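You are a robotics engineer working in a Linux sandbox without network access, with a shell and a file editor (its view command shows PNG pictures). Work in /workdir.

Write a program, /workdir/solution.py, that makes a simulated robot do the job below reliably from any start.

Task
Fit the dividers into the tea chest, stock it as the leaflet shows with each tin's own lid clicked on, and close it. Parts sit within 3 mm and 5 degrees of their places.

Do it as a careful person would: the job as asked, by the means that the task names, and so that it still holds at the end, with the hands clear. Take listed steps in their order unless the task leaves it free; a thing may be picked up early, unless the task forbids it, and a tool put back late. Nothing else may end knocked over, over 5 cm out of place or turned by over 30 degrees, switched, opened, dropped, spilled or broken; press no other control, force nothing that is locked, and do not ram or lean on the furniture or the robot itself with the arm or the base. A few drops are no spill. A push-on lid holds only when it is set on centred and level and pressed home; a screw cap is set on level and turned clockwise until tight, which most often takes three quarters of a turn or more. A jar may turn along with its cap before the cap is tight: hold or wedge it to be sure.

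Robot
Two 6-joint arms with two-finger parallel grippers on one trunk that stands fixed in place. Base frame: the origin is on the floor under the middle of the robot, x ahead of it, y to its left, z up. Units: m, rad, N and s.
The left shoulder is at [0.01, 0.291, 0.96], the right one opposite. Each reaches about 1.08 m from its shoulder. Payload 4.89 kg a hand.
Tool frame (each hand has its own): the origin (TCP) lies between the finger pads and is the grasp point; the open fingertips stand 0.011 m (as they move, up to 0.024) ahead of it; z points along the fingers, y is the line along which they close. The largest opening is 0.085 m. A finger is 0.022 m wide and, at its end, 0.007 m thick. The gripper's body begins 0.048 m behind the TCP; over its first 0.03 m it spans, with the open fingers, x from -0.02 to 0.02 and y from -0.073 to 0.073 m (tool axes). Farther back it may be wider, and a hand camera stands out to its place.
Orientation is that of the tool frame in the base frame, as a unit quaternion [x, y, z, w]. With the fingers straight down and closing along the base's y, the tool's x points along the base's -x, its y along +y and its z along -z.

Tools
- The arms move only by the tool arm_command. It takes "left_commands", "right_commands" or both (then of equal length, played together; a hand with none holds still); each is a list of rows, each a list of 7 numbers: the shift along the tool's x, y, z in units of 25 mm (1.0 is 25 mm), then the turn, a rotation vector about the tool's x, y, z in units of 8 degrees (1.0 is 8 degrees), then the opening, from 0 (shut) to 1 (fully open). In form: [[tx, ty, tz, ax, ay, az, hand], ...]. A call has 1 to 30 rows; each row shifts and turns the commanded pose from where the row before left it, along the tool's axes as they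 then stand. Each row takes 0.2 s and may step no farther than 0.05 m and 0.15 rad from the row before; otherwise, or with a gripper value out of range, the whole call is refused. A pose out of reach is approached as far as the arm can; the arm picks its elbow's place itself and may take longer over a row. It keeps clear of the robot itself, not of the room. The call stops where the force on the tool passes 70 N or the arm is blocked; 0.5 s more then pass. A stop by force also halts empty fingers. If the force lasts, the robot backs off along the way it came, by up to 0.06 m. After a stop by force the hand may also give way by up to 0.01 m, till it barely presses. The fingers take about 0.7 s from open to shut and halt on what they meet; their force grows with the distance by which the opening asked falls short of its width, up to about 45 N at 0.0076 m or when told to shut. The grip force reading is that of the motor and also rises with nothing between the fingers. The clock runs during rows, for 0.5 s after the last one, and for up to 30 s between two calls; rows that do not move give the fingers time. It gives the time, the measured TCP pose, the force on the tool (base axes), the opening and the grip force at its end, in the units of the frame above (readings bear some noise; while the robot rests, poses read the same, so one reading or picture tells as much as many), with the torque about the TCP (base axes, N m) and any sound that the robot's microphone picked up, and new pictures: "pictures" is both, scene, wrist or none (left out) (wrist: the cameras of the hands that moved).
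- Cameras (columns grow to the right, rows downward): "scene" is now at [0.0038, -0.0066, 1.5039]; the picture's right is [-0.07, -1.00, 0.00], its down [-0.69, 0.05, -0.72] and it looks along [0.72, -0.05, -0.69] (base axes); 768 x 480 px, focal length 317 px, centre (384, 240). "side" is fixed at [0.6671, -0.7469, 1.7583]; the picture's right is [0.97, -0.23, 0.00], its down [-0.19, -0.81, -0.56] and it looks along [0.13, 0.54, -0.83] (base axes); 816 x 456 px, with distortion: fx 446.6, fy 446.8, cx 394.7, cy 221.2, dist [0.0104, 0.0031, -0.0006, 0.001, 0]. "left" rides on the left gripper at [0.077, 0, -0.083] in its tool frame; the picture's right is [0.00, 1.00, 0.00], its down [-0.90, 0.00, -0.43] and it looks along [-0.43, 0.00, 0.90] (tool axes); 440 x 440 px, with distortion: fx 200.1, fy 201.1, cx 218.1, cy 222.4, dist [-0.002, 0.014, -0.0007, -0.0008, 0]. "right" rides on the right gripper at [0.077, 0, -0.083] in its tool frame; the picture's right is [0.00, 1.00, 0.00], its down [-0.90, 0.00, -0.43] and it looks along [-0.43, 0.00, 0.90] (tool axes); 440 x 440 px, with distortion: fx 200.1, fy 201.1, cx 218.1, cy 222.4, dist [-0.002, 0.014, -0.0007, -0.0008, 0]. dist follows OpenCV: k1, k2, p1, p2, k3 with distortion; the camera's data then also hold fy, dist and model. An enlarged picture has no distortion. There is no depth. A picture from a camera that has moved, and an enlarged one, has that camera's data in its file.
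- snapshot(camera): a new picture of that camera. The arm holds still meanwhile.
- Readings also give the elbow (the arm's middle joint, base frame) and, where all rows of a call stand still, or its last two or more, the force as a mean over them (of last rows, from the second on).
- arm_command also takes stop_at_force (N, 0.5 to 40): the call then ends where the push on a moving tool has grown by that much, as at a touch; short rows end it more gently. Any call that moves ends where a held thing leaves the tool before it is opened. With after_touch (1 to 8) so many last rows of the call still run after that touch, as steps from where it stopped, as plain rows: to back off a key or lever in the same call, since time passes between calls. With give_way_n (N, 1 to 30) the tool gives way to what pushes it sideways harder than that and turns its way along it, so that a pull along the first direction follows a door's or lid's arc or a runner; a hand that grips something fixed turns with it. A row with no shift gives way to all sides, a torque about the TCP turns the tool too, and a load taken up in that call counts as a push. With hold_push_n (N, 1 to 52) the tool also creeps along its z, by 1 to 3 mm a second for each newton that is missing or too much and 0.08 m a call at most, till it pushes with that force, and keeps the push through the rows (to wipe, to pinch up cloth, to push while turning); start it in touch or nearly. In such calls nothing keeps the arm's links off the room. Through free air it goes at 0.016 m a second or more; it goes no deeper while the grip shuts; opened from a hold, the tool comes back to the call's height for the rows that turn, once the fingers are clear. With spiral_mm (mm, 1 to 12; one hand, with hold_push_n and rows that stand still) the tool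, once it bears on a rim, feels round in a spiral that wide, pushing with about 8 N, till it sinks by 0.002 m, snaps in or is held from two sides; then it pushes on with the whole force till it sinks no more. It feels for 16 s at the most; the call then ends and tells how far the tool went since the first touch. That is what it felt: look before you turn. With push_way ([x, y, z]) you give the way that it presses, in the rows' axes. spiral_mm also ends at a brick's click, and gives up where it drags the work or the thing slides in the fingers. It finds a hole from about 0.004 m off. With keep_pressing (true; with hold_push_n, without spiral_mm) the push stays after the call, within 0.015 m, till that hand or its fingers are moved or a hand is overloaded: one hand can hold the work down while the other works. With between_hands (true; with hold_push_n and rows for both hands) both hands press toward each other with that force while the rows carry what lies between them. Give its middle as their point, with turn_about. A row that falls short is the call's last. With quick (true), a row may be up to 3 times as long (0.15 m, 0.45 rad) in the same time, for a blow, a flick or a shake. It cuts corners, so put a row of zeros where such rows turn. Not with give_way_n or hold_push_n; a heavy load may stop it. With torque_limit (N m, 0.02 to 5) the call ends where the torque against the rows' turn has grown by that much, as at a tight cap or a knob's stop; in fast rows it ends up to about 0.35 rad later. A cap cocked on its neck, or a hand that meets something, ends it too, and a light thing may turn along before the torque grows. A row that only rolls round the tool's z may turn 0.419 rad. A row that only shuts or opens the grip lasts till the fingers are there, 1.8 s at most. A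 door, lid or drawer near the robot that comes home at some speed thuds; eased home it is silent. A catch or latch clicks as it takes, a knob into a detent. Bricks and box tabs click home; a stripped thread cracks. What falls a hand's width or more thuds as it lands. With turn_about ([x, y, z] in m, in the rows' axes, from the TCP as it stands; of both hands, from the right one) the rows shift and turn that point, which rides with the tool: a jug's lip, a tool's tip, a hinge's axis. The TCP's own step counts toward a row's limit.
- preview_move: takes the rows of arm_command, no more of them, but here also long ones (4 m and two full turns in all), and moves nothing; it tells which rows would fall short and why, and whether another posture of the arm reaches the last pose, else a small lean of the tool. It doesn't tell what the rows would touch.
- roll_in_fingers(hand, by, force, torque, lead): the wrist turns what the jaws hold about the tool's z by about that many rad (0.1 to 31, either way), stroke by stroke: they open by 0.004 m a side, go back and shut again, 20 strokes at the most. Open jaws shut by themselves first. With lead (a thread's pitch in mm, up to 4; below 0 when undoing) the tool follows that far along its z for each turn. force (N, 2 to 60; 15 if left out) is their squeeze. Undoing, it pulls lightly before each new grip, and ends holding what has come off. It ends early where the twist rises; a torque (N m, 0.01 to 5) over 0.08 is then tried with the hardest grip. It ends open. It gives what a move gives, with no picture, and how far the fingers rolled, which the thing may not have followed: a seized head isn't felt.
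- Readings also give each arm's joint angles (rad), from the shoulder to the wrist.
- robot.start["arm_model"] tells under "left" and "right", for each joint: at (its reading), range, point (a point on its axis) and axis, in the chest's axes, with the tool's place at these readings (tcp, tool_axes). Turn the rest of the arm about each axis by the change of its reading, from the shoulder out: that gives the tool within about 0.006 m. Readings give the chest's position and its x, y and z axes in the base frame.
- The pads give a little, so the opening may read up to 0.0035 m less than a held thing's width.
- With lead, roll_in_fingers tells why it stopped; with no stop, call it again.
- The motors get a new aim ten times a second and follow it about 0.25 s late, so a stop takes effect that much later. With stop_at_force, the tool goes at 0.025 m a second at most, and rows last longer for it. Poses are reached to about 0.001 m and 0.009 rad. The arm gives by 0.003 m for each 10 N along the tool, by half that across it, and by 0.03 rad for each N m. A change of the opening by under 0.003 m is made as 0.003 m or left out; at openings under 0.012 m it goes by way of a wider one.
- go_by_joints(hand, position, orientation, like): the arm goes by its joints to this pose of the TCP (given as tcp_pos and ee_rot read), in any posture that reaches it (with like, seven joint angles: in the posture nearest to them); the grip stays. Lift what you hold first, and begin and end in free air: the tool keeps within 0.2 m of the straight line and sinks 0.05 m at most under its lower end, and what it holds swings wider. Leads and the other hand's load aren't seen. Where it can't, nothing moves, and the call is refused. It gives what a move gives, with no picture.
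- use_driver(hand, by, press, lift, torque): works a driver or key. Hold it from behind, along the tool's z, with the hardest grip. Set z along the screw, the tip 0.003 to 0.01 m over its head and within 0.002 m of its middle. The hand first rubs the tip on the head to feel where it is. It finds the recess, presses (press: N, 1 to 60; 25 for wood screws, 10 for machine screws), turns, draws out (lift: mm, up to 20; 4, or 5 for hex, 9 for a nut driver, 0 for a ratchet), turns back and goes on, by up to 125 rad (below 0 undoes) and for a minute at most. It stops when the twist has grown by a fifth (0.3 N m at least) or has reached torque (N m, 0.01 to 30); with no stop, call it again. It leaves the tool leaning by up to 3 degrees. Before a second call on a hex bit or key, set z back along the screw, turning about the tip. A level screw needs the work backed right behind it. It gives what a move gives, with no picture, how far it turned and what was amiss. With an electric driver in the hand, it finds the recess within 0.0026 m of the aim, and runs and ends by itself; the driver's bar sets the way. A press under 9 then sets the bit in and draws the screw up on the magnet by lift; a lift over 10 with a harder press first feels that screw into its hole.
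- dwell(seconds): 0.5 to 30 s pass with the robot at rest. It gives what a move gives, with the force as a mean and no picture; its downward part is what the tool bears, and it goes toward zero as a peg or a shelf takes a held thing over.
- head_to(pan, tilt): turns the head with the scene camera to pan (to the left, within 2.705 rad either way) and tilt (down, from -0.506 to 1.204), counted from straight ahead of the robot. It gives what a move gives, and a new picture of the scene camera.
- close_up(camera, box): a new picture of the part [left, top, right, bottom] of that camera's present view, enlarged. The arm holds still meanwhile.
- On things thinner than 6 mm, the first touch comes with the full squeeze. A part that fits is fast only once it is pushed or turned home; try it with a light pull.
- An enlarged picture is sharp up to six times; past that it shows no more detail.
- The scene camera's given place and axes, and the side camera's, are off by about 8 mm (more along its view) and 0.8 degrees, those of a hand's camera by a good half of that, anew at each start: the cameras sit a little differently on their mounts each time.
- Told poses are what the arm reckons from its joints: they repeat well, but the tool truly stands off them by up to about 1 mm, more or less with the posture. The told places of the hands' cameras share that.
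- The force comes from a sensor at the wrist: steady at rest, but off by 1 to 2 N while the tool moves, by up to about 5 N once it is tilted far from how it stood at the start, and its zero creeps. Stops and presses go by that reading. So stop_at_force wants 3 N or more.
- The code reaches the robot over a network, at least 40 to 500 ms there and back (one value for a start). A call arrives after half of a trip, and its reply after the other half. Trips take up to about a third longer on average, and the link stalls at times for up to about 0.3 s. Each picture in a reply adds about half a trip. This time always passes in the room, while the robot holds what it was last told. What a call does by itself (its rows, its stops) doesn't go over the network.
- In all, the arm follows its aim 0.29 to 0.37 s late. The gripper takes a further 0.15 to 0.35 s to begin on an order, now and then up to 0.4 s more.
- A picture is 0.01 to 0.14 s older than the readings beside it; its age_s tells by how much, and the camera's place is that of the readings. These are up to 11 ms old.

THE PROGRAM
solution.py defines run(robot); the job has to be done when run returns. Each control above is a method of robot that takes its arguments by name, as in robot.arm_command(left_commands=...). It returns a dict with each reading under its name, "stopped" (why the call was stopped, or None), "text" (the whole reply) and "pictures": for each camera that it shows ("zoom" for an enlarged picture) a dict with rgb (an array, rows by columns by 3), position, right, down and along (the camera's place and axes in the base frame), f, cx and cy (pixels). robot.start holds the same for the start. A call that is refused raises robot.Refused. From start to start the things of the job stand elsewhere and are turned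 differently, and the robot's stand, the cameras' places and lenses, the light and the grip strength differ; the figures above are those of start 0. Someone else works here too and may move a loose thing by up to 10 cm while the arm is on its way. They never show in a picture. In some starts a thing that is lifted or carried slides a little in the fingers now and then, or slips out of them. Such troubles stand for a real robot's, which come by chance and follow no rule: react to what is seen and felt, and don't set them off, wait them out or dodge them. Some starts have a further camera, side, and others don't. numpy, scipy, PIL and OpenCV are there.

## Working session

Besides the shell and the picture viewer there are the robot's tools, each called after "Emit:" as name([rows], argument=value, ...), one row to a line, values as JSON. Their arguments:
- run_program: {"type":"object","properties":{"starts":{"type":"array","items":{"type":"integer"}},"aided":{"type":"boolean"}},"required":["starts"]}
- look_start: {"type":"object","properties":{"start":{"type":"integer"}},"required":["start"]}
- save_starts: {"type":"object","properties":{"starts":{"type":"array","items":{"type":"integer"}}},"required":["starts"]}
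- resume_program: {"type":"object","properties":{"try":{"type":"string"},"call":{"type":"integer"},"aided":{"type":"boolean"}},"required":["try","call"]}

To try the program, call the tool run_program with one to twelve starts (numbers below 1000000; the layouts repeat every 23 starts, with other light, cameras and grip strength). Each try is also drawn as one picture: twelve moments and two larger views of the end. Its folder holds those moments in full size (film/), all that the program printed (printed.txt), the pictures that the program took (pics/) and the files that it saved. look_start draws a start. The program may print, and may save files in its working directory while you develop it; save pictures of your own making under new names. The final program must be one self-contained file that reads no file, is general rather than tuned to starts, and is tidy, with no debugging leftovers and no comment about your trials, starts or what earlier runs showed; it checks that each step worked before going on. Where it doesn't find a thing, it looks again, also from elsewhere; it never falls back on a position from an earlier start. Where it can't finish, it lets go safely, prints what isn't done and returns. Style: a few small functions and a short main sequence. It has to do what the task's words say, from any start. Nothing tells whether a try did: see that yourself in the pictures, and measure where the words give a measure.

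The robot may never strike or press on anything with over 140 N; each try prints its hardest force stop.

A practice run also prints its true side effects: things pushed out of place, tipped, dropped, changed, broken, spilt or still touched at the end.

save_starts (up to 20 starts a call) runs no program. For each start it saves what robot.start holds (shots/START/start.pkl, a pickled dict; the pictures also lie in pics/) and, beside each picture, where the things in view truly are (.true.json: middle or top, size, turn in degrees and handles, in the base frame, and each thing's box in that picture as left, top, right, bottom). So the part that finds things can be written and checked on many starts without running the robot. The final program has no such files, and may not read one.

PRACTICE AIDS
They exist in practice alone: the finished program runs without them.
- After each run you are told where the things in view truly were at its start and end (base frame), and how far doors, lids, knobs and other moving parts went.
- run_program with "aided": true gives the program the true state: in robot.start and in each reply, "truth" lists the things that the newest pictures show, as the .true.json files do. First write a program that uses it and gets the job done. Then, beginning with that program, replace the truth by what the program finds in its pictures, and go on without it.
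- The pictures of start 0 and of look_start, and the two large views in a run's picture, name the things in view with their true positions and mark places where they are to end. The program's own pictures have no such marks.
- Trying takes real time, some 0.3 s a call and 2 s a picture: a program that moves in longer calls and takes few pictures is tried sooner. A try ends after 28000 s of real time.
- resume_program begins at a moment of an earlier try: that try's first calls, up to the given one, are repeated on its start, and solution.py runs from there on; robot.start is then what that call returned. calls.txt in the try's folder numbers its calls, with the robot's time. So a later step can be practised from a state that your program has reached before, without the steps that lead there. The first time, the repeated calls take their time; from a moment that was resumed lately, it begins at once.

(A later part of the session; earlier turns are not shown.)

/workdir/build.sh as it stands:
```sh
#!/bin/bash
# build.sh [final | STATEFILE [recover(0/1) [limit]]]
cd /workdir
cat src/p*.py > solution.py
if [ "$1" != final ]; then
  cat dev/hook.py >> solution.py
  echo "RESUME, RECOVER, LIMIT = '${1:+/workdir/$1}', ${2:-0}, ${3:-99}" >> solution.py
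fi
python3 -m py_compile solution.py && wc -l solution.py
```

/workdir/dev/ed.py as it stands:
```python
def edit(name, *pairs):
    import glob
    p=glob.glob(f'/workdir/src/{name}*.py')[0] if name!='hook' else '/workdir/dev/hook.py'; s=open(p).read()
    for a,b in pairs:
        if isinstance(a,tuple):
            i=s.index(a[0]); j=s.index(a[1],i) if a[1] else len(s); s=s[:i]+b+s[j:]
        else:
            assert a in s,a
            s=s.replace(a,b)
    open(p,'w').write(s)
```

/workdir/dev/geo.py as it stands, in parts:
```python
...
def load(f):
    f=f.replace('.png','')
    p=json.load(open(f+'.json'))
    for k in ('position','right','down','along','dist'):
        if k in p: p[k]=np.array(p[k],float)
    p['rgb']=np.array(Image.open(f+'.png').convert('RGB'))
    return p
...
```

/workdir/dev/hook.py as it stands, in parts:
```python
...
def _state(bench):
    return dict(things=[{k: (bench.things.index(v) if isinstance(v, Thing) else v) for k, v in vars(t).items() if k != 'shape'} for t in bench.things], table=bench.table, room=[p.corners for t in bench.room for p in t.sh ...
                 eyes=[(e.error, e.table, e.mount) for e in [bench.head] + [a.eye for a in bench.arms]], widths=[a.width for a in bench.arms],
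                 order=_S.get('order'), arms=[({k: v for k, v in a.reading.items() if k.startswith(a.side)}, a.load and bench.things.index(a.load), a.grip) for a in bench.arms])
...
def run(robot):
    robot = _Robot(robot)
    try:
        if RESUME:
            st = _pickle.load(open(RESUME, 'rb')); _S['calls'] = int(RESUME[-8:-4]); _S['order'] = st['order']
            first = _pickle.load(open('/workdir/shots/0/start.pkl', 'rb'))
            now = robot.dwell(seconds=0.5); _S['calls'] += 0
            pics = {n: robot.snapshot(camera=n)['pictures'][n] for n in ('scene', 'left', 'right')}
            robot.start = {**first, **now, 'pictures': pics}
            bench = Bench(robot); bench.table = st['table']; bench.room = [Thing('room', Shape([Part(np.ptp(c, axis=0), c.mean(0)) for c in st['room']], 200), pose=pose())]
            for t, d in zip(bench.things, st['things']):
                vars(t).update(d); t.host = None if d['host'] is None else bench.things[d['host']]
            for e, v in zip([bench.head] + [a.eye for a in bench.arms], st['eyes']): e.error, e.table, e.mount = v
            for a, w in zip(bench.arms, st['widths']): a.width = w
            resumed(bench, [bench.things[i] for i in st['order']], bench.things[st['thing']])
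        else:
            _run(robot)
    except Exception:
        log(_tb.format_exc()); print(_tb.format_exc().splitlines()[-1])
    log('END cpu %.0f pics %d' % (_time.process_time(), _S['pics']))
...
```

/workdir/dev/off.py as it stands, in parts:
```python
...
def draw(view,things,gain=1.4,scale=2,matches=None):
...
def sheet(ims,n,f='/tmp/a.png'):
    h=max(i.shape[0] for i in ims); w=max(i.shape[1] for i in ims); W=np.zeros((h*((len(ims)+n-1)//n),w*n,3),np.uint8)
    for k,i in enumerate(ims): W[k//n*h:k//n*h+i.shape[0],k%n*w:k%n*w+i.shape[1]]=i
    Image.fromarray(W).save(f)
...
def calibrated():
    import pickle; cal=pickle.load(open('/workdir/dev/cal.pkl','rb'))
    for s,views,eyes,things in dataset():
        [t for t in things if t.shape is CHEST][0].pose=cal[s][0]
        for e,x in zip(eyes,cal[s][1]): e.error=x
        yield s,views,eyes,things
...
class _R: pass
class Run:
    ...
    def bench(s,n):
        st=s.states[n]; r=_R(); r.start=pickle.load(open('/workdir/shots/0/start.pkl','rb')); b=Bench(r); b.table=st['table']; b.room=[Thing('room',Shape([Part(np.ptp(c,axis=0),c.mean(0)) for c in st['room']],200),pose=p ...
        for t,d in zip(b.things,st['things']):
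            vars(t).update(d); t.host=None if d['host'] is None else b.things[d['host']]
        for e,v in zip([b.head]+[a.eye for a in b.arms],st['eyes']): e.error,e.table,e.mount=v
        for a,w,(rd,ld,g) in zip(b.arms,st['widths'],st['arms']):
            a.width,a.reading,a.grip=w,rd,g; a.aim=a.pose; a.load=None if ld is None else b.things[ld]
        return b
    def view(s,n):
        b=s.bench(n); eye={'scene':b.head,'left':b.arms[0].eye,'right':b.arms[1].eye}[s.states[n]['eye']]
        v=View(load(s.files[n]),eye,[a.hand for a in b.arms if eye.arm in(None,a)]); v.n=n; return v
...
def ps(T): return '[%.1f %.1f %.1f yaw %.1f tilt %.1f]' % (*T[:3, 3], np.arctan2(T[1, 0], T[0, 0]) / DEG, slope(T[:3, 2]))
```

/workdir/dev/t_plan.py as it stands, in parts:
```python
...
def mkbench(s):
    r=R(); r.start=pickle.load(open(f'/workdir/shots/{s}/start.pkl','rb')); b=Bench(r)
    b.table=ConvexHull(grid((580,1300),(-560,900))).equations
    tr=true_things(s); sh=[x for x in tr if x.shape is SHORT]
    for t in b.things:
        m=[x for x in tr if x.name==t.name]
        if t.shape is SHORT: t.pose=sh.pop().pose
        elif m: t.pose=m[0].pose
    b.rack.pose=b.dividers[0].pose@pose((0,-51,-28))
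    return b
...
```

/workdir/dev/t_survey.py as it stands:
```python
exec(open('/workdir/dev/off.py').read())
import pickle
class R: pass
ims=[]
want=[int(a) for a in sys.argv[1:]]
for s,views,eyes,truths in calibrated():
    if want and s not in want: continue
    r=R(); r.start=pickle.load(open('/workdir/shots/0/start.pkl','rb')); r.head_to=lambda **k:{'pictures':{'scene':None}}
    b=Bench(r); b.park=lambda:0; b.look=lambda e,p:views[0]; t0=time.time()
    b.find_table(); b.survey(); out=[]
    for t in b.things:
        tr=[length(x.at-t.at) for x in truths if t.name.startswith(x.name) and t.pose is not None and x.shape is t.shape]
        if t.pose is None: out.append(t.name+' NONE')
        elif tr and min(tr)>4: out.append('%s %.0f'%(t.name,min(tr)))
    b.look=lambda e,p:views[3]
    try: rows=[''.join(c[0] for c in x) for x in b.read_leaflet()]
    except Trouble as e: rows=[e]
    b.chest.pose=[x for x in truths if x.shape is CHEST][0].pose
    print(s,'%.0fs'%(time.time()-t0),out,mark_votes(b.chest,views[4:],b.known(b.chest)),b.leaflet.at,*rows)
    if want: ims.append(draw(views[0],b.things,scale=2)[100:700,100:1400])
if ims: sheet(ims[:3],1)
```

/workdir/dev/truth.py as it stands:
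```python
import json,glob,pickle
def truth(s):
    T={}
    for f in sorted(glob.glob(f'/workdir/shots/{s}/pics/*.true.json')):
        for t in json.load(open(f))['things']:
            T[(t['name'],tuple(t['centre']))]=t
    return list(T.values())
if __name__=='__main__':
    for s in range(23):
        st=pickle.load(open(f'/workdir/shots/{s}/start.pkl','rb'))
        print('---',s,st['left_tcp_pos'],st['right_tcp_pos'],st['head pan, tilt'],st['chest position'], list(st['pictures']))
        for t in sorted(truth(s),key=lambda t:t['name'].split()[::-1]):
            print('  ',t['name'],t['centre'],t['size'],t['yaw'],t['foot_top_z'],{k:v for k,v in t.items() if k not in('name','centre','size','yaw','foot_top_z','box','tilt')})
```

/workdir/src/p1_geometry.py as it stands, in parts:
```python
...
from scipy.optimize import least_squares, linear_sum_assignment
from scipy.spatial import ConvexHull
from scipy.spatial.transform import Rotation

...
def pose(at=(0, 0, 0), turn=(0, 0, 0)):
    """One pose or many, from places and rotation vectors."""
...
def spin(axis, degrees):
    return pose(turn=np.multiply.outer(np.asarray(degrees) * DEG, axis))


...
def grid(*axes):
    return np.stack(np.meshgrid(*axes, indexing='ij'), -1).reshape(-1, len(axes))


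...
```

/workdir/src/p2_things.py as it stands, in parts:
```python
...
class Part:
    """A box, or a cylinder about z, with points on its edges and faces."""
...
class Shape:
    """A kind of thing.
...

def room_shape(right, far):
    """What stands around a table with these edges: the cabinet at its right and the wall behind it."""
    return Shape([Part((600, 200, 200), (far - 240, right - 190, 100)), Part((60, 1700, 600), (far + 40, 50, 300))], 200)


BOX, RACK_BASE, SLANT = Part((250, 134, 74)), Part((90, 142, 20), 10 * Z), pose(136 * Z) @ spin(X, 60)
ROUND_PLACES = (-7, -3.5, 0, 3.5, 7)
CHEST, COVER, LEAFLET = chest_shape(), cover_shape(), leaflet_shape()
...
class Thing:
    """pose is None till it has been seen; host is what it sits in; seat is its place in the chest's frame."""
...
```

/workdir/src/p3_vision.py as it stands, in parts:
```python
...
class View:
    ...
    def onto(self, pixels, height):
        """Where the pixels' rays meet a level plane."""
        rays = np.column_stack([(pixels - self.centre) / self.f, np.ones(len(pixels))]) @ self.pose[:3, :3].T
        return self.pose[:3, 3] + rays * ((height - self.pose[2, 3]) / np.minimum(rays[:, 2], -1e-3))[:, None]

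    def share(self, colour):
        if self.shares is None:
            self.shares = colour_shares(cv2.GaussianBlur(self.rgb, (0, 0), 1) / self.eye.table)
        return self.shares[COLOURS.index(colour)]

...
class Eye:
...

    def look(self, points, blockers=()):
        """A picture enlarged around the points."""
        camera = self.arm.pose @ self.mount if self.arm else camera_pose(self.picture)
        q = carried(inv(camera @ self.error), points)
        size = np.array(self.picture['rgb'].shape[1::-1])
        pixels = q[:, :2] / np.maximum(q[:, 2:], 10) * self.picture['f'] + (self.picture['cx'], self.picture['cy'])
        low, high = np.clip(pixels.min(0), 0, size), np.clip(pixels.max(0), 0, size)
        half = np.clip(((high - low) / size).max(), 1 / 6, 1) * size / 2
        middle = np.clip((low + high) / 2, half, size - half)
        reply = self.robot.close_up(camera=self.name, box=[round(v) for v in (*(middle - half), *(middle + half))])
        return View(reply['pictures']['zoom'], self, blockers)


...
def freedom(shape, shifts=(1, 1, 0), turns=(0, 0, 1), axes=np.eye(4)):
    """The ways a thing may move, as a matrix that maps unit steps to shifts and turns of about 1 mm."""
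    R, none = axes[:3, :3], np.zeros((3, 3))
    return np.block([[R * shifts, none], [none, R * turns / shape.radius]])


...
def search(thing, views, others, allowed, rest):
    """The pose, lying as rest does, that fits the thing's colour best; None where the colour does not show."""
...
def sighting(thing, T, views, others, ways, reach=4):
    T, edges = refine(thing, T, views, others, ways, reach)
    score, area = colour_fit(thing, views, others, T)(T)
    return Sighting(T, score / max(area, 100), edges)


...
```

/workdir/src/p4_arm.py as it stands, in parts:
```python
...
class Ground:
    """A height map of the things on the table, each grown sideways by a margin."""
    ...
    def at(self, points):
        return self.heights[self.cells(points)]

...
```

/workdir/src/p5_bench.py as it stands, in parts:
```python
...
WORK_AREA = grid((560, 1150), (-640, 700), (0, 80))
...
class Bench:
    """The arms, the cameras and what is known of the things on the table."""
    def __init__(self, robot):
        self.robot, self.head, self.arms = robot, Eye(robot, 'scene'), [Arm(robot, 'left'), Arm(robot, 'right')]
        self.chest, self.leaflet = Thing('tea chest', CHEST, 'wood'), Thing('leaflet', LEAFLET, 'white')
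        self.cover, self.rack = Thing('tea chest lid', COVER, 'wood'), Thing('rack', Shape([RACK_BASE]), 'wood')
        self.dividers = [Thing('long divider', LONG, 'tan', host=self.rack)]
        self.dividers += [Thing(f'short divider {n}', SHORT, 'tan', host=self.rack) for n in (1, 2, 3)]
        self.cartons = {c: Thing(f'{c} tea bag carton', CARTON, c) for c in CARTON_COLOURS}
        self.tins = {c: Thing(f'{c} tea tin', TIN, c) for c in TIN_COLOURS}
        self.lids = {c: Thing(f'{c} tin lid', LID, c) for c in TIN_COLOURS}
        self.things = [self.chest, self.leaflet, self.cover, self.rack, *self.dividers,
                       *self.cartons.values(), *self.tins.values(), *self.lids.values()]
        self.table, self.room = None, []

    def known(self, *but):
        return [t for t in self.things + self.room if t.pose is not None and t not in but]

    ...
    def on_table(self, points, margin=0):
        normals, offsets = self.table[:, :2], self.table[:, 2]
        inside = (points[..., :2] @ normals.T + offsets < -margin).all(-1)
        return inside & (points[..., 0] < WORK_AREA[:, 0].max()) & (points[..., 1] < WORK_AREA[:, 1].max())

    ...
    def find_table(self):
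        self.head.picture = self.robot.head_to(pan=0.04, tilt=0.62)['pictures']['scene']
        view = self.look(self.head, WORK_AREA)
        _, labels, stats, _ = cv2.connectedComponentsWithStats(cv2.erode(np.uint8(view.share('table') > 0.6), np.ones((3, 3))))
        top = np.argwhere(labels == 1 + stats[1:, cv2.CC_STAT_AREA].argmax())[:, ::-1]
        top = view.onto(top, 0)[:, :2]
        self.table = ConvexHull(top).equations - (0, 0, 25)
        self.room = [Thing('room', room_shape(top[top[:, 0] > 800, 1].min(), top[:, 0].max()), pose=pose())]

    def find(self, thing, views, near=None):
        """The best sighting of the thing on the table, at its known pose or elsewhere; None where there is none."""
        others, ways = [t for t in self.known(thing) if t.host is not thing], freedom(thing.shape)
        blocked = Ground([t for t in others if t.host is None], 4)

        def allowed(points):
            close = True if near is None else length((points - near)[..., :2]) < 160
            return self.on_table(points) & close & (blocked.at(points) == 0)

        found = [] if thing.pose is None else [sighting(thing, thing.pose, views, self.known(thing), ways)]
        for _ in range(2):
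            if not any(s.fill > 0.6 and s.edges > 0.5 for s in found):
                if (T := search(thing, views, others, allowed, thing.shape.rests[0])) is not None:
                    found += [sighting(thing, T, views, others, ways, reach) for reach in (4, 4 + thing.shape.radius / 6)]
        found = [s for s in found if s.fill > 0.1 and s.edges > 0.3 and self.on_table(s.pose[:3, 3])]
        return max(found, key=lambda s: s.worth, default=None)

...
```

View /tmp/a.png

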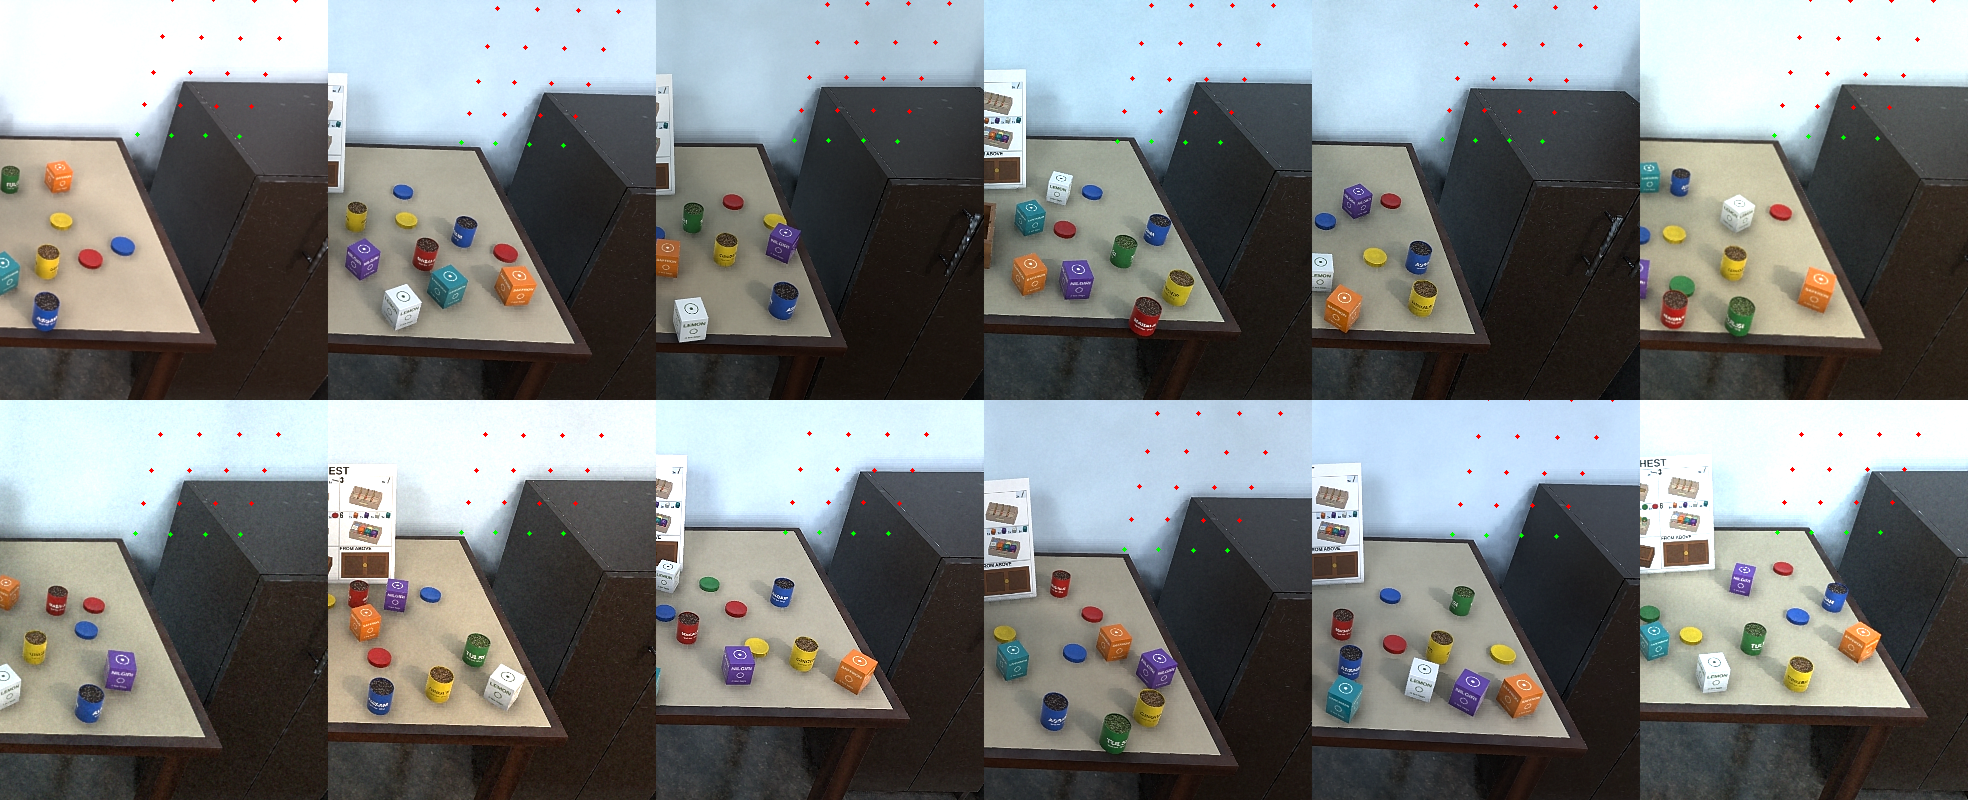

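```bash
cd /workdir; python3 - <<'E'
exec(open('/workdir/dev/ed.py').read())
edit('p5',("return inside & (points[..., 0] < WORK_AREA[:, 0].max()) & (points[..., 1]","return inside & (points[..., 1]"))
E
cat > /tmp/t.py <<'E'
exec(open('/workdir/dev/off.py').read())
ims=[]
for s,views,eyes,truths in calibrated():
    if s not in(30,46): continue
    r=_R(); r.start=pickle.load(open('/workdir/shots/0/start.pkl','rb')); r.head_to=lambda **k:{'pictures':{'scene':None}}
    b=Bench(r); b.park=lambda:0; b.look=lambda e,p:views[0]; b.find_table()
    print([ps(x.pose) for x in truths if x.shape is CHEST])
    for i in range(3):
        T=search(b.chest,views[:1],b.known(),b.on_table,CHEST.rests[0]); 
        print(s,ps(T),[(ps(x.pose),round(x.fill,2),round(x.edges,2)) for x in [sighting(b.chest,T,views[:1],b.known(),freedom(CHEST),r) for r in(4,28)]])
    b.chest.pose=T; ims.append(draw(views[0],[b.chest],scale=1));ims.append(np.uint8(255*np.stack([views[0].share(c) for c in('wood','table','dark')],-1)))
sheet(ims,2)
E
python3 /tmp/t.py | sed 's/np.float64//g'
```

```text
['[723.1 160.6 37.0 yaw 9.8 tilt 0.0]']
30 [694.8 157.5 37.0 yaw -168.9 tilt 0.0] [('[693.1 155.6 37.0 yaw -170.5 tilt 0.0]', (0.91), (0.42)), ('[711.8 158.7 37.0 yaw -170.4 tilt 0.0]', (0.91), (0.53))]
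30 [718.9 159.9 37.0 yaw 11.0 tilt 0.0] [('[723.1 160.6 37.0 yaw 9.7 tilt 0.0]', (0.93), (0.66)), ('[723.1 160.6 37.0 yaw 9.7 tilt 0.0]', (0.93), (0.66))]
30 [694.5 157.5 37.0 yaw 11.1 tilt 0.0] [('[693.1 155.6 37.0 yaw 9.5 tilt 0.0]', (0.91), (0.42)), ('[711.9 158.7 37.0 yaw 9.6 tilt 0.0]', (0.91), (0.53))]
['[788.2 69.1 37.0 yaw -10.2 tilt 0.0]']
46 [787.6 72.9 37.0 yaw 169.4 tilt 0.0] [('[788.5 69.0 37.0 yaw 170.0 tilt 0.0]', (0.94), (0.66)), ('[788.5 69.0 37.0 yaw 170.0 tilt 0.0]', (0.94), (0.66))]
46 [787.6 73.0 37.0 yaw -10.7 tilt 0.0] [('[788.5 69.0 37.0 yaw -10.0 tilt 0.0]', (0.94), (0.66)), ('[788.5 69.0 37.0 yaw -10.0 tilt 0.0]', (0.94), (0.66))]
46 [787.5 73.0 37.0 yaw -10.6 tilt 0.0] [('[788.5 69.0 37.0 yaw -10.0 tilt 0.0]', (0.94), (0.66)), ('[788.5 69.0 37.0 yaw -10.0 tilt 0.0]', (0.94), (0.67))]
```

View /tmp/a.png

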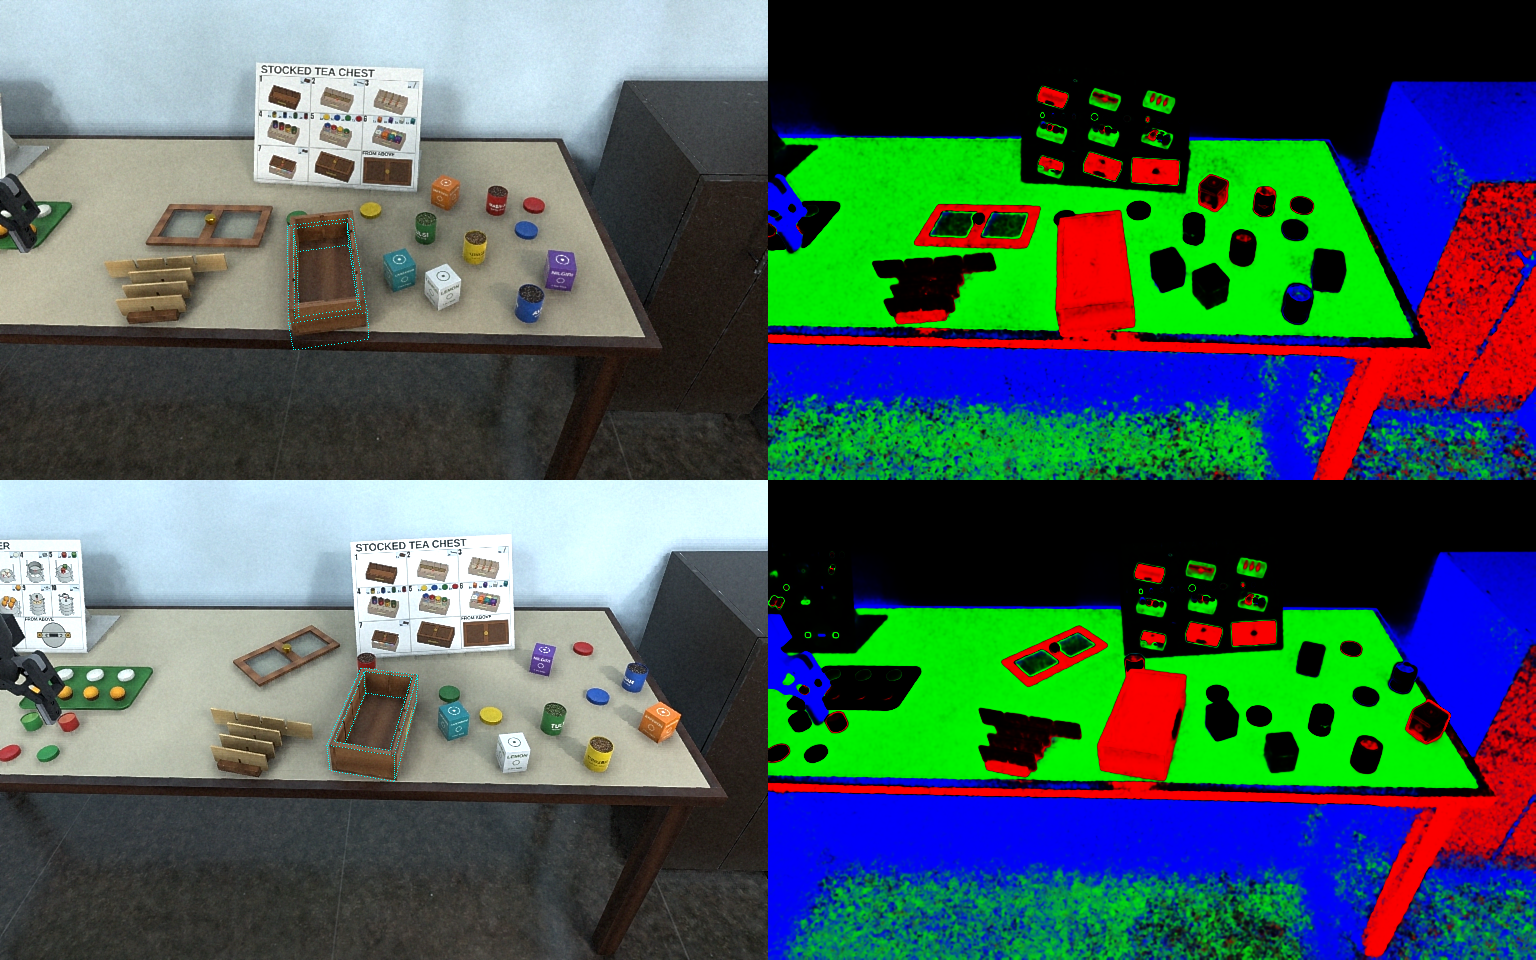

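```bash
cd /workdir; python3 - <<'E'
exec(open('/workdir/dev/ed.py').read())
edit('p2',(("def room_shape","BOX, RACK_BASE"),'''def room_shape(near, right, far):
    """What stands around a table with these edges: the cabinet at its right and the wall behind it."""
    parts = [Part((600, 200, 200), (far - 240, right - 190, 100)), Part((60, 1700, 600), (far + 40, 50, 300))]
    return Shape(parts, 200, shows={'wood': [Part((30, 1700, 40), (near - 20, 50, -20))]})


'''))
edit('p1',("from scipy.spatial import ConvexHull\n",""))
edit('p5',("        self.table, self.room = None, []\n","        self.table, self.room = None, Thing('room', None)\n"),
 ("self.things + self.room if","self.things + [self.room] if"),
 (("        normals, offsets = self.table","    def look(self"),'''        places = (points @ self.room.pose[:3, :3])[..., :2]
        return ((places > self.table[0] + margin) & (places < self.table[1] - margin)).all(-1)

'''),
 (("        top = view.onto(top, 0)[:, :2]","    def find(self"),'''        top = view.onto(top, 0)
        self.room.pose = spin(Z, (cv2.minAreaRect(np.float32(top[:, :2]))[2] + 45) % 90 - 45)
        top = top @ self.room.pose[:3, :3]
        (near, right, _), far = top.min(0), top[:, 0].max()
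        self.room.shape = room_shape(near, right, far)
        self.table = np.array([(near - 25, right - 25), (far, WORK_AREA[:, 1].max())])

'''))
edit('hook',("room=[p.corners for t in bench.room for p in t.shape.parts]","room=bench.room.pose"),
 ("bench.room = [Thing('room', Shape([Part(np.ptp(c, axis=0), c.mean(0)) for c in st['room']], 200), pose=pose())]","bench.room = Thing('room', room_shape(*(bench.table[0] + 25), bench.table[1, 0]), pose=st['room'])"))
s=open('dev/off.py').read()
s=s.replace("b.room=[Thing('room',Shape([Part(np.ptp(c,axis=0),c.mean(0)) for c in st['room']],200),pose=pose())] if st['room'] else []","b.room=Thing('room',None if b.table is None else room_shape(*(b.table[0]+25),b.table[1,0]),pose=st['room'])")
open('dev/off.py','w').write(s)
s=open('dev/t_plan.py').read()
s=s.replace("b.table=ConvexHull(grid((580,1300),(-560,900))).equations","b.table=np.array([(570,-600),(1270,700)]); b.room=Thing('room',room_shape(595,-575,1270),pose=pose())")
open('dev/t_plan.py','w').write(s)
E
sed -i 's/b.leaflet.at,\*rows)/b.table.round().tolist(),ps(b.room.pose)[12:22],*rows)/' dev/t_survey.py; python3 dev/t_survey.py | sed 's/ tea//g; s/ bag//g'; ./build.sh
```

```text
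1526 solution.py
Traceback (most recent call last):
  File "/workdir/dev/t_survey.py", line 16, in <module>
    try: rows=[''.join(c[0] for c in x) for x in b.read_leaflet()]
                                                 ~~~~~~~~~~~~~~^^
  File "<string>", line 1079, in read_leaflet
  File "<string>", line 905, in look_at
  File "<string>", line 275, in corners
  File "<string>", line 46, in carried
TypeError: 'NoneType' object is not subscriptable
```

```bash
cd /workdir; cat > /tmp/t.py <<'E'
exec(open('/workdir/dev/off.py').read())
ims=[]
for s,views,eyes,truths in calibrated():
    r=_R(); r.start=pickle.load(open('/workdir/shots/0/start.pkl','rb')); r.head_to=lambda **k:{'pictures':{'scene':None}}
    b=Bench(r); b.park=lambda:0; b.look=lambda e,p:views[0]; b.find_table()
    print(s,b.table.round().tolist(),ps(b.room.pose),end=' ')
    for t in (b.chest,b.leaflet):
        T=search(t,views[:1],b.known(),b.on_table,t.shape.rests[0]); t.pose=T
        print(ps(T)[:16],Ground([b.room],4).at(T[:3,3]),end=' ')
    print()
E
python3 /tmp/t.py
```

```text
24 [[576.0, -460.0], [1260.0, 700.0]] [0.0 0.0 0.0 yaw 0.3 tilt 0.0] [872.8 139.5 37. 0.0 [1261.9 -328.2 0 0.0 
25 [[576.0, -557.0], [1258.0, 700.0]] [0.0 0.0 0.0 yaw 0.2 tilt 0.0] [734.2 55.4 37.0 0.0 [1259.3 -410.8 0 0.0 
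26 [[577.0, -411.0], [1258.0, 700.0]] [0.0 0.0 0.0 yaw 0.3 tilt 0.0] [741.6 224.5 37. 0.0 [1259.2 -291.3 0 0.0 
27 [[625.0, -547.0], [1306.0, 700.0]] [0.0 0.0 0.0 yaw -0.4 tilt 0.0] [851.7 27.4 37.0 0.0 [1303.1 -425.2 0 0.0 
28 [[575.0, -404.0], [1257.0, 700.0]] [0.0 0.0 0.0 yaw -0.1 tilt 0.0] [801.6 200.8 37. 0.0 [1256.2 -287.4 0 0.0 
29 [[573.0, -504.0], [1260.0, 700.0]] [0.0 0.0 0.0 yaw -0.2 tilt 0.0] [835.7 113.2 37. 0.0 [1258.7 -377.2 0 0.0 
30 [[574.0, -454.0], [1260.0, 700.0]] [0.0 0.0 0.0 yaw -0.2 tilt 0.0] [723.0 161.0 37. 0.0 [1258.9 -336.7 0 0.0 
31 [[576.0, -504.0], [1259.0, 700.0]] [0.0 0.0 0.0 yaw -0.0 tilt 0.0] [822.4 110.6 37. 0.0 [1258.8 -331.5 0 0.0 
32 [[626.0, -557.0], [1307.0, 700.0]] [0.0 0.0 0.0 yaw 0.3 tilt 0.0] [885.2 80.7 37.0 0.0 [1309.1 -418.8 0 0.0 
33 [[574.0, -504.0], [1256.0, 700.0]] [0.0 0.0 0.0 yaw -0.1 tilt 0.0] [849.8 102.9 37. 0.0 [1255.6 -373.2 0 0.0 
34 [[575.0, -552.0], [1255.0, 700.0]] [0.0 0.0 0.0 yaw -0.2 tilt 0.0] [743.3 68.9 37.0 0.0 [1253.8 -413.7 0 0.0 
46 [[628.0, 48.0], [1308.0, 700.0]] [0.0 0.0 0.0 yaw 0.3 tilt 0.0] [787.6 73.0 37.0 0.0 [1307.1 195.4 0. 0.0 
```

```bash
cd /workdir && cat build.sh && wc -l src/*.py dev/*.py && cat src/p1*.py src/p2*.py
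```

```text
#!/bin/bash
# build.sh [final | STATEFILE [recover(0/1) [limit]]]
cd /workdir
cat src/p*.py > solution.py
if [ "$1" != final ]; then
  cat dev/hook.py >> solution.py
  echo "RESUME, RECOVER, LIMIT = '${1:+/workdir/$1}', ${2:-0}, ${3:-99}" >> solution.py
fi
python3 -m py_compile solution.py && wc -l solution.py
   90 src/p1_geometry.py
  187 src/p2_things.py
  343 src/p3_vision.py
  238 src/p4_arm.py
  241 src/p5_bench.py
  137 src/p6_plan.py
  188 src/p7_job.py
   34 dev/base.py
   21 dev/cal.py
   13 dev/conf.py
   10 dev/ed.py
   40 dev/gather.py
   30 dev/geo.py
  101 dev/hook.py
    9 dev/mont.py
   86 dev/off.py
   26 dev/stats.py
    9 dev/t1.py
    4 dev/t2.py
   35 dev/t_plan.py
   21 dev/t_survey.py
   13 dev/truth.py
 1876 total
"""Fits the dividers into the tea chest, stocks it as the leaflet shows and closes it.

Lengths are in mm, with z counted from the table top. Poses are 4 x 4 matrices.
"""
from dataclasses import dataclass, field
from functools import lru_cache
from itertools import chain

import cv2
import numpy as np
from scipy.ndimage import gaussian_filter1d
from scipy.optimize import least_squares, linear_sum_assignment
from scipy.spatial.transform import Rotation

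TABLE_TOP = np.array([0.0, 0.0, 740.0])
X, Y, Z = np.eye(3)
DEG = np.pi / 180
RANDOM = np.random.default_rng(0)


class Trouble(Exception):
    """A step did not go as planned."""


# ---------------------------------------------------------------- geometry

def pose(at=(0, 0, 0), turn=(0, 0, 0)):
    """One pose or many, from places and rotation vectors."""
    at, turn = np.broadcast_arrays(np.asarray(at, float), np.asarray(turn, float))
    T = np.zeros(at.shape[:-1] + (4, 4))
    T[..., :3, :3] = Rotation.from_rotvec(turn.reshape(-1, 3).copy()).as_matrix().reshape(at.shape + (3,))
    T[..., :3, 3], T[..., 3, 3] = at, 1
    return T


def spin(axis, degrees):
    return pose(turn=np.multiply.outer(np.asarray(degrees) * DEG, axis))


def raised(T, height):
    return pose(np.multiply.outer(height, Z)) @ T


def carried(T, points):
    """The points as they lie at each of the poses."""
    return points @ np.swapaxes(T[..., :3, :3], -1, -2) + T[..., None, :3, 3]


def turn_between(A, B):
    """The rotation vector from pose A to pose B, in A's axes."""
    return Rotation.from_matrix(np.swapaxes(A[..., :3, :3], -1, -2) @ B[..., :3, :3]).as_rotvec()


def gap(A, B):
    """The distance between two poses, and the angle in degrees."""
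    return length((A - B)[..., :3, 3]), np.arccos(np.clip(((A * B)[..., :3, :3].sum((-1, -2)) - 1) / 2, -1, 1)) / DEG


def slope(v):
    """The angle of a direction from straight up, in degrees."""
    return np.arccos(np.clip(v[..., 2], -1, 1)) / DEG


def unit(v):
    return v / np.maximum(np.linalg.norm(v, axis=-1, keepdims=True), 1e-9)


def length(v):
    return np.linalg.norm(v, axis=-1)


def grid(*axes):
    return np.stack(np.meshgrid(*axes, indexing='ij'), -1).reshape(-1, len(axes))


def spread(low, high, step):
    """Even steps from low to high, both included."""
    return np.linspace(low, high, int(np.ceil(abs(high - low) / step)) + 1)


def shell(xs, ys, zs, step):
    """Points on the faces of a box."""
    points = grid(*(spread(*span, step) for span in (xs, ys, zs)))
    return points[((points == points.min(0)) | (points == points.max(0))).any(1)]


inv = np.linalg.inv
DOWN = spin(Y, 180)


# ---------------------------------------------------------------- the things

class Part:
    """A box, or a cylinder about z, with points on its edges and faces."""

    def __init__(self, size, at=(0, 0, 0), round=False, turn=(0, 0, 0)):
        self.half, self.round, self.pose = np.array(size) / 2, round, pose(at, turn)
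        angles = np.arange(0, 360, 10) if round else np.arange(45, 360, 90)
        ring = spin(Z, angles)[:, :3, 0] * self.half * (1 if round else np.sqrt(2))
        sides = np.roll(ring, -1, 0) - ring
        up = self.half[2] * Z
        corners = np.concatenate([ring + up, ring - up])
        normals = np.concatenate([unit(np.cross(sides, Z)), [Z, -Z]])
        lines = [(a + h, d) for a, d in zip(ring, sides) for h in (up, -up)]
        lines += [] if round else [(a - up, 2 * up) for a in ring]
        step = np.clip(max(size) / 40, 2.5, 6)
        edges = [(a + t * d, unit(d)) for a, d in lines for t in middles(length(d), min(step, np.inf if round else length(d) / 3))]
        self.corners, self.normals = carried(self.pose, corners), normals @ self.pose[:3, :3].T
        self.offsets = (self.corners @ self.normals.T).max(0)
        self.edges = carried(self.pose, np.array([e[0] for e in edges]))
        self.tangents = np.array([e[1] for e in edges]) @ self.pose[:3, :3].T

    def faces(self, step):
        """Points spread over the faces, and their normals scaled by the area they stand for."""
        points, areas = [], []
        for axis in ((2,) if self.round else (0, 1, 2)):
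            spans = [middles(2 * h, step) * 2 * h - h if i != axis else [-h, h] for i, h in enumerate(self.half)]
            face = grid(*spans)
            area = np.sign(face) * np.eye(3)[axis] * 8 * self.half.prod() / self.half[axis] / len(face)
            inside = length(face[:, :2]) < (self.half[0] if self.round else np.inf)
            points, areas = points + [face[inside]], areas + [area[inside]]
        if self.round:
            girth, height = 2 * np.pi * self.half[0], 2 * self.half[2]
            angle, z = grid(360 * middles(girth, step), height * (middles(height, step) - 0.5)).T
            out = spin(Z, angle)[:, :3, 0]
            points, areas = points + [out * self.half[0] + np.outer(z, Z)], areas + [out * girth * height / len(z)]
        return carried(self.pose, np.concatenate(points)), np.concatenate(areas) @ self.pose[:3, :3].T

    def contours(self, eye):
        """Edge points and their tangents, with a cylinder's flanks as they show from the eye."""
        if not self.round:
            return self.edges, self.tangents
        x, y, _ = carried(inv(self.pose), eye[None])[0]
        flank = np.arccos(min(1, self.half[0] / np.hypot(x, y)))
        angle, z = grid(np.arctan2(y, x) + np.array([-flank, flank]), middles(2 * self.half[2], 3) * 2 - 1).T
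        points = carried(self.pose, np.column_stack([np.cos(angle), np.sin(angle), z]) * self.half)
        return np.concatenate([self.edges, points]), np.concatenate([self.tangents, 0 * points + self.pose[:3, 2]])

    def holds(self, points, grow):
        return (points @ self.normals.T < self.offsets + grow).all(-1)

    def hides(self, eye, points, grow):
        """Which points lie in or behind this part as seen from the eye."""
        room, rate = self.offsets + grow - self.normals @ eye, (points - eye) @ self.normals.T
        crossing = room / np.where(abs(rate) < 1e-9, 1e-9, rate)
        return np.where(rate < 0, crossing, 0).max(1) < np.minimum(np.where(rate >= 0, crossing, 1).min(1), 1)


def middles(span, step):
    """The middles of the equal pieces of a span, as shares of it."""
    count = int(np.ceil(span / step - 1e-6))
    return (np.arange(count) + 0.5) / count


def ring(radius, z):
    return spin(Z, np.arange(0, 360, 15))[:, :3, 0] * radius + z * Z


@dataclass(eq=False)
class Jaws:
    """Two faces for the fingers to close on, across y once they are turned by one of the turns.

    xs and zs are the ranges that the pads can touch, and places the xs to try. The grip is asked to close by squeeze.
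    """
    width: float
    xs: tuple
    zs: tuple
    places: tuple
    turns: np.ndarray = field(default_factory=pose)
    squeeze: float = 9


class Shape:
    """A kind of thing.

    parts are solid, hull is what has its colour and outline what shows edges. paint names the points of the hull
    that have another colour, and shows the parts that could be mistaken for a thing of another colour. twins are
    the turns that change nothing, rests the ways it can lie and flips the turns that only its marks tell apart:
    points on a mark, points beside it and the way they face. It may be let go as high as drop over its place.
    """

    def __init__(self, parts, step=15, hull=None, outline=None, paint=None, shows=None, twins=(0, 180),
                 rests=(0,), flips=(), marks=None, jaws=(), drop=1):
        self.parts, self.outline, self.shows = parts, outline or parts, shows or {}
        self.flips, self.marks, self.jaws, self.drop = flips, marks, jaws, drop
        self.corners = np.concatenate([part.corners for part in parts])
        self.twins, self.rests = spin(Z, twins), self.standing(spin(X, rests))
        self.radius = length(self.corners).max()
        self.skin, self.areas = map(np.concatenate, zip(*(part.faces(step) for part in hull or parts)))
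        self.paint = paint(self.skin) if paint else np.full(len(self.skin), '')

    def standing(self, T):
        """The poses raised or lowered till the shape touches the table."""
        return raised(T, -carried(T, self.corners)[..., 2].min(-1))


def chest_shape():
    walls = [Part((250, 11, 74), s * 61.5 * Y) for s in (1, -1)] + [Part((11, 112, 74), s * 119.5 * X) for s in (1, -1)]
    label, on_label = Part((84, 4, 28), (0, -67, 2)), grid([-34, -28, 28, 34], [-67.5], [-6, -3, 7, 10])
    return Shape([Part((250, 134, 8), -33 * Z)] + walls, 15, [BOX], [BOX, Part((228, 112, 66), 4 * Z)],
                 shows={'yellow': [label], 'tan': [label]}, flips=[spin(Z, 180)],
                 marks=(on_label, on_label + np.outer(np.sign(on_label[:, 0]), 20 * X), -Y))


def cover_shape():
    slab, knob = Part((250, 134, 10), -8 * Z), Part((24, 24, 12), 11 * Z, round=True)
    frame = [Part((250, 19, 10), (0, y, -8)) for y in (-57.5, 57.5)] + [Part((20, 96, 10), (x, 0, -8)) for x in (-115, 0, 115)]
    cleats = [Part((8, 110, 4), (x, 0, -15)) for x in (-109, 109)]
    return Shape([slab, knob] + cleats, 12, frame + [knob], [slab, knob], lambda p: np.where(p[:, 2] > 0, 'yellow', ''),
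                 {'white': [slab], 'yellow': [knob]}, jaws=[Jaws(24, (0, 0), (5, 17), [0], spin(Z, range(0, 180, 15)))])


def leaflet_shape():
    def board(y, height):
        return Part((420, height, 1), (SLANT @ pose(y * Y))[:3, 3], turn=60 * DEG * X)

    def paint(points):
        on_sheet = carried(inv(SLANT), points)[:, None, :2]
        dark = (abs(on_sheet - [(-133, 68), (0, -100), (133, -103)]) < [(36, 20), (42, 24), (58, 32)]).all(2).any(1)
        return np.where(dark, 'wood', '')

    parts = [board(y, 30) for y in range(-135, 136, 30)] + [Part((420, 180, 6), (0, 15, 3))]
    return Shape(parts, 18, [board(0, 300)], [board(0, 300)], paint, {'wood': parts, 'tan': parts}, twins=[0])


def divider_shape(span, slots, slot_z):
    on_slot = grid(slots, [-2], slot_z + np.array([-4, 0, 4]))
    return Shape([Part((span, 4, 44))], 8, rests=(0, 90), flips=[spin(X, 180)],
                 marks=(on_slot, on_slot + 9 * X, -Y),
                 jaws=[Jaws(4, (-55, 55), (-22, 22), [-29, 29]), Jaws(44, (-50, 50), (-2, 2), [-29, 29], spin(X, 90))])


def rack_shape(members):
    """The rack with the dividers that stand in it."""
    plates = [Part(2 * part.half, at) for part, at in members]
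    return Shape([RACK_BASE] + plates, 10, plates or None, plates or None, twins=[0])


def room_shape(near, right, far):
    """What stands around a table with these edges: the cabinet at its right and the wall behind it."""
    parts = [Part((600, 200, 200), (far - 240, right - 190, 100)), Part((60, 1700, 600), (far + 40, 50, 300))]
    return Shape(parts, 200, shows={'wood': [Part((30, 1700, 40), (near - 20, 50, -20))]})


BOX, RACK_BASE, SLANT = Part((250, 134, 74)), Part((90, 142, 20), 10 * Z), pose(136 * Z) @ spin(X, 60)
ROUND_PLACES = (-7, -3.5, 0, 3.5, 7)
CHEST, COVER, LEAFLET = chest_shape(), cover_shape(), leaflet_shape()
LONG, SHORT = divider_shape(234, [-58, 0, 58], 13), divider_shape(118, [0], -13)
TIN = Shape([Part((46, 46, 56), round=True)], 6, paint=lambda p: np.where(p[:, 2] > 27.9, 'tea', ''),
            twins=range(0, 360, 15), rests=(0, 90, 180), jaws=[Jaws(46, (0, 0), (-28, 28), ROUND_PLACES)], drop=18)
LID = Shape([Part((52, 52, 11), round=True)], 5, twins=range(0, 360, 15), flips=[spin(X, 180)],
            jaws=[Jaws(52, (0, 0), (-5.5, 4.5), ROUND_PLACES)], drop=20)
CARTON = Shape([Part((49, 49, 60))], 7, twins=range(0, 360, 90), rests=(0, 90), flips=[spin(X, 180)],
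               marks=(ring(12.5, 30), ring(17, 30), Z), jaws=[Jaws(49, (-24, 24), (-30, 30), [-12, 0, 12], squeeze=2.7)], drop=32)
RACK_SLOTS, CELLS = [(0, y, 28) for y in (51, 17, -17, -51)], (-87, -29, 29, 87)
TIN_COLOURS, CARTON_COLOURS = ('red', 'yellow', 'green', 'blue'), ('white', 'orange', 'teal', 'purple')


@dataclass(eq=False)
class Thing:
    """pose is None till it has been seen; host is what it sits in; seat is its place in the chest's frame."""
    name: str
    shape: Shape
    colour: str = ''
    pose: np.ndarray = None
    host: 'Thing' = None
    seat: np.ndarray = None

    @property
    def at(self):
        return self.pose[:3, 3]

    @property
    def corners(self):
        return carried(self.pose, self.shape.corners)
```

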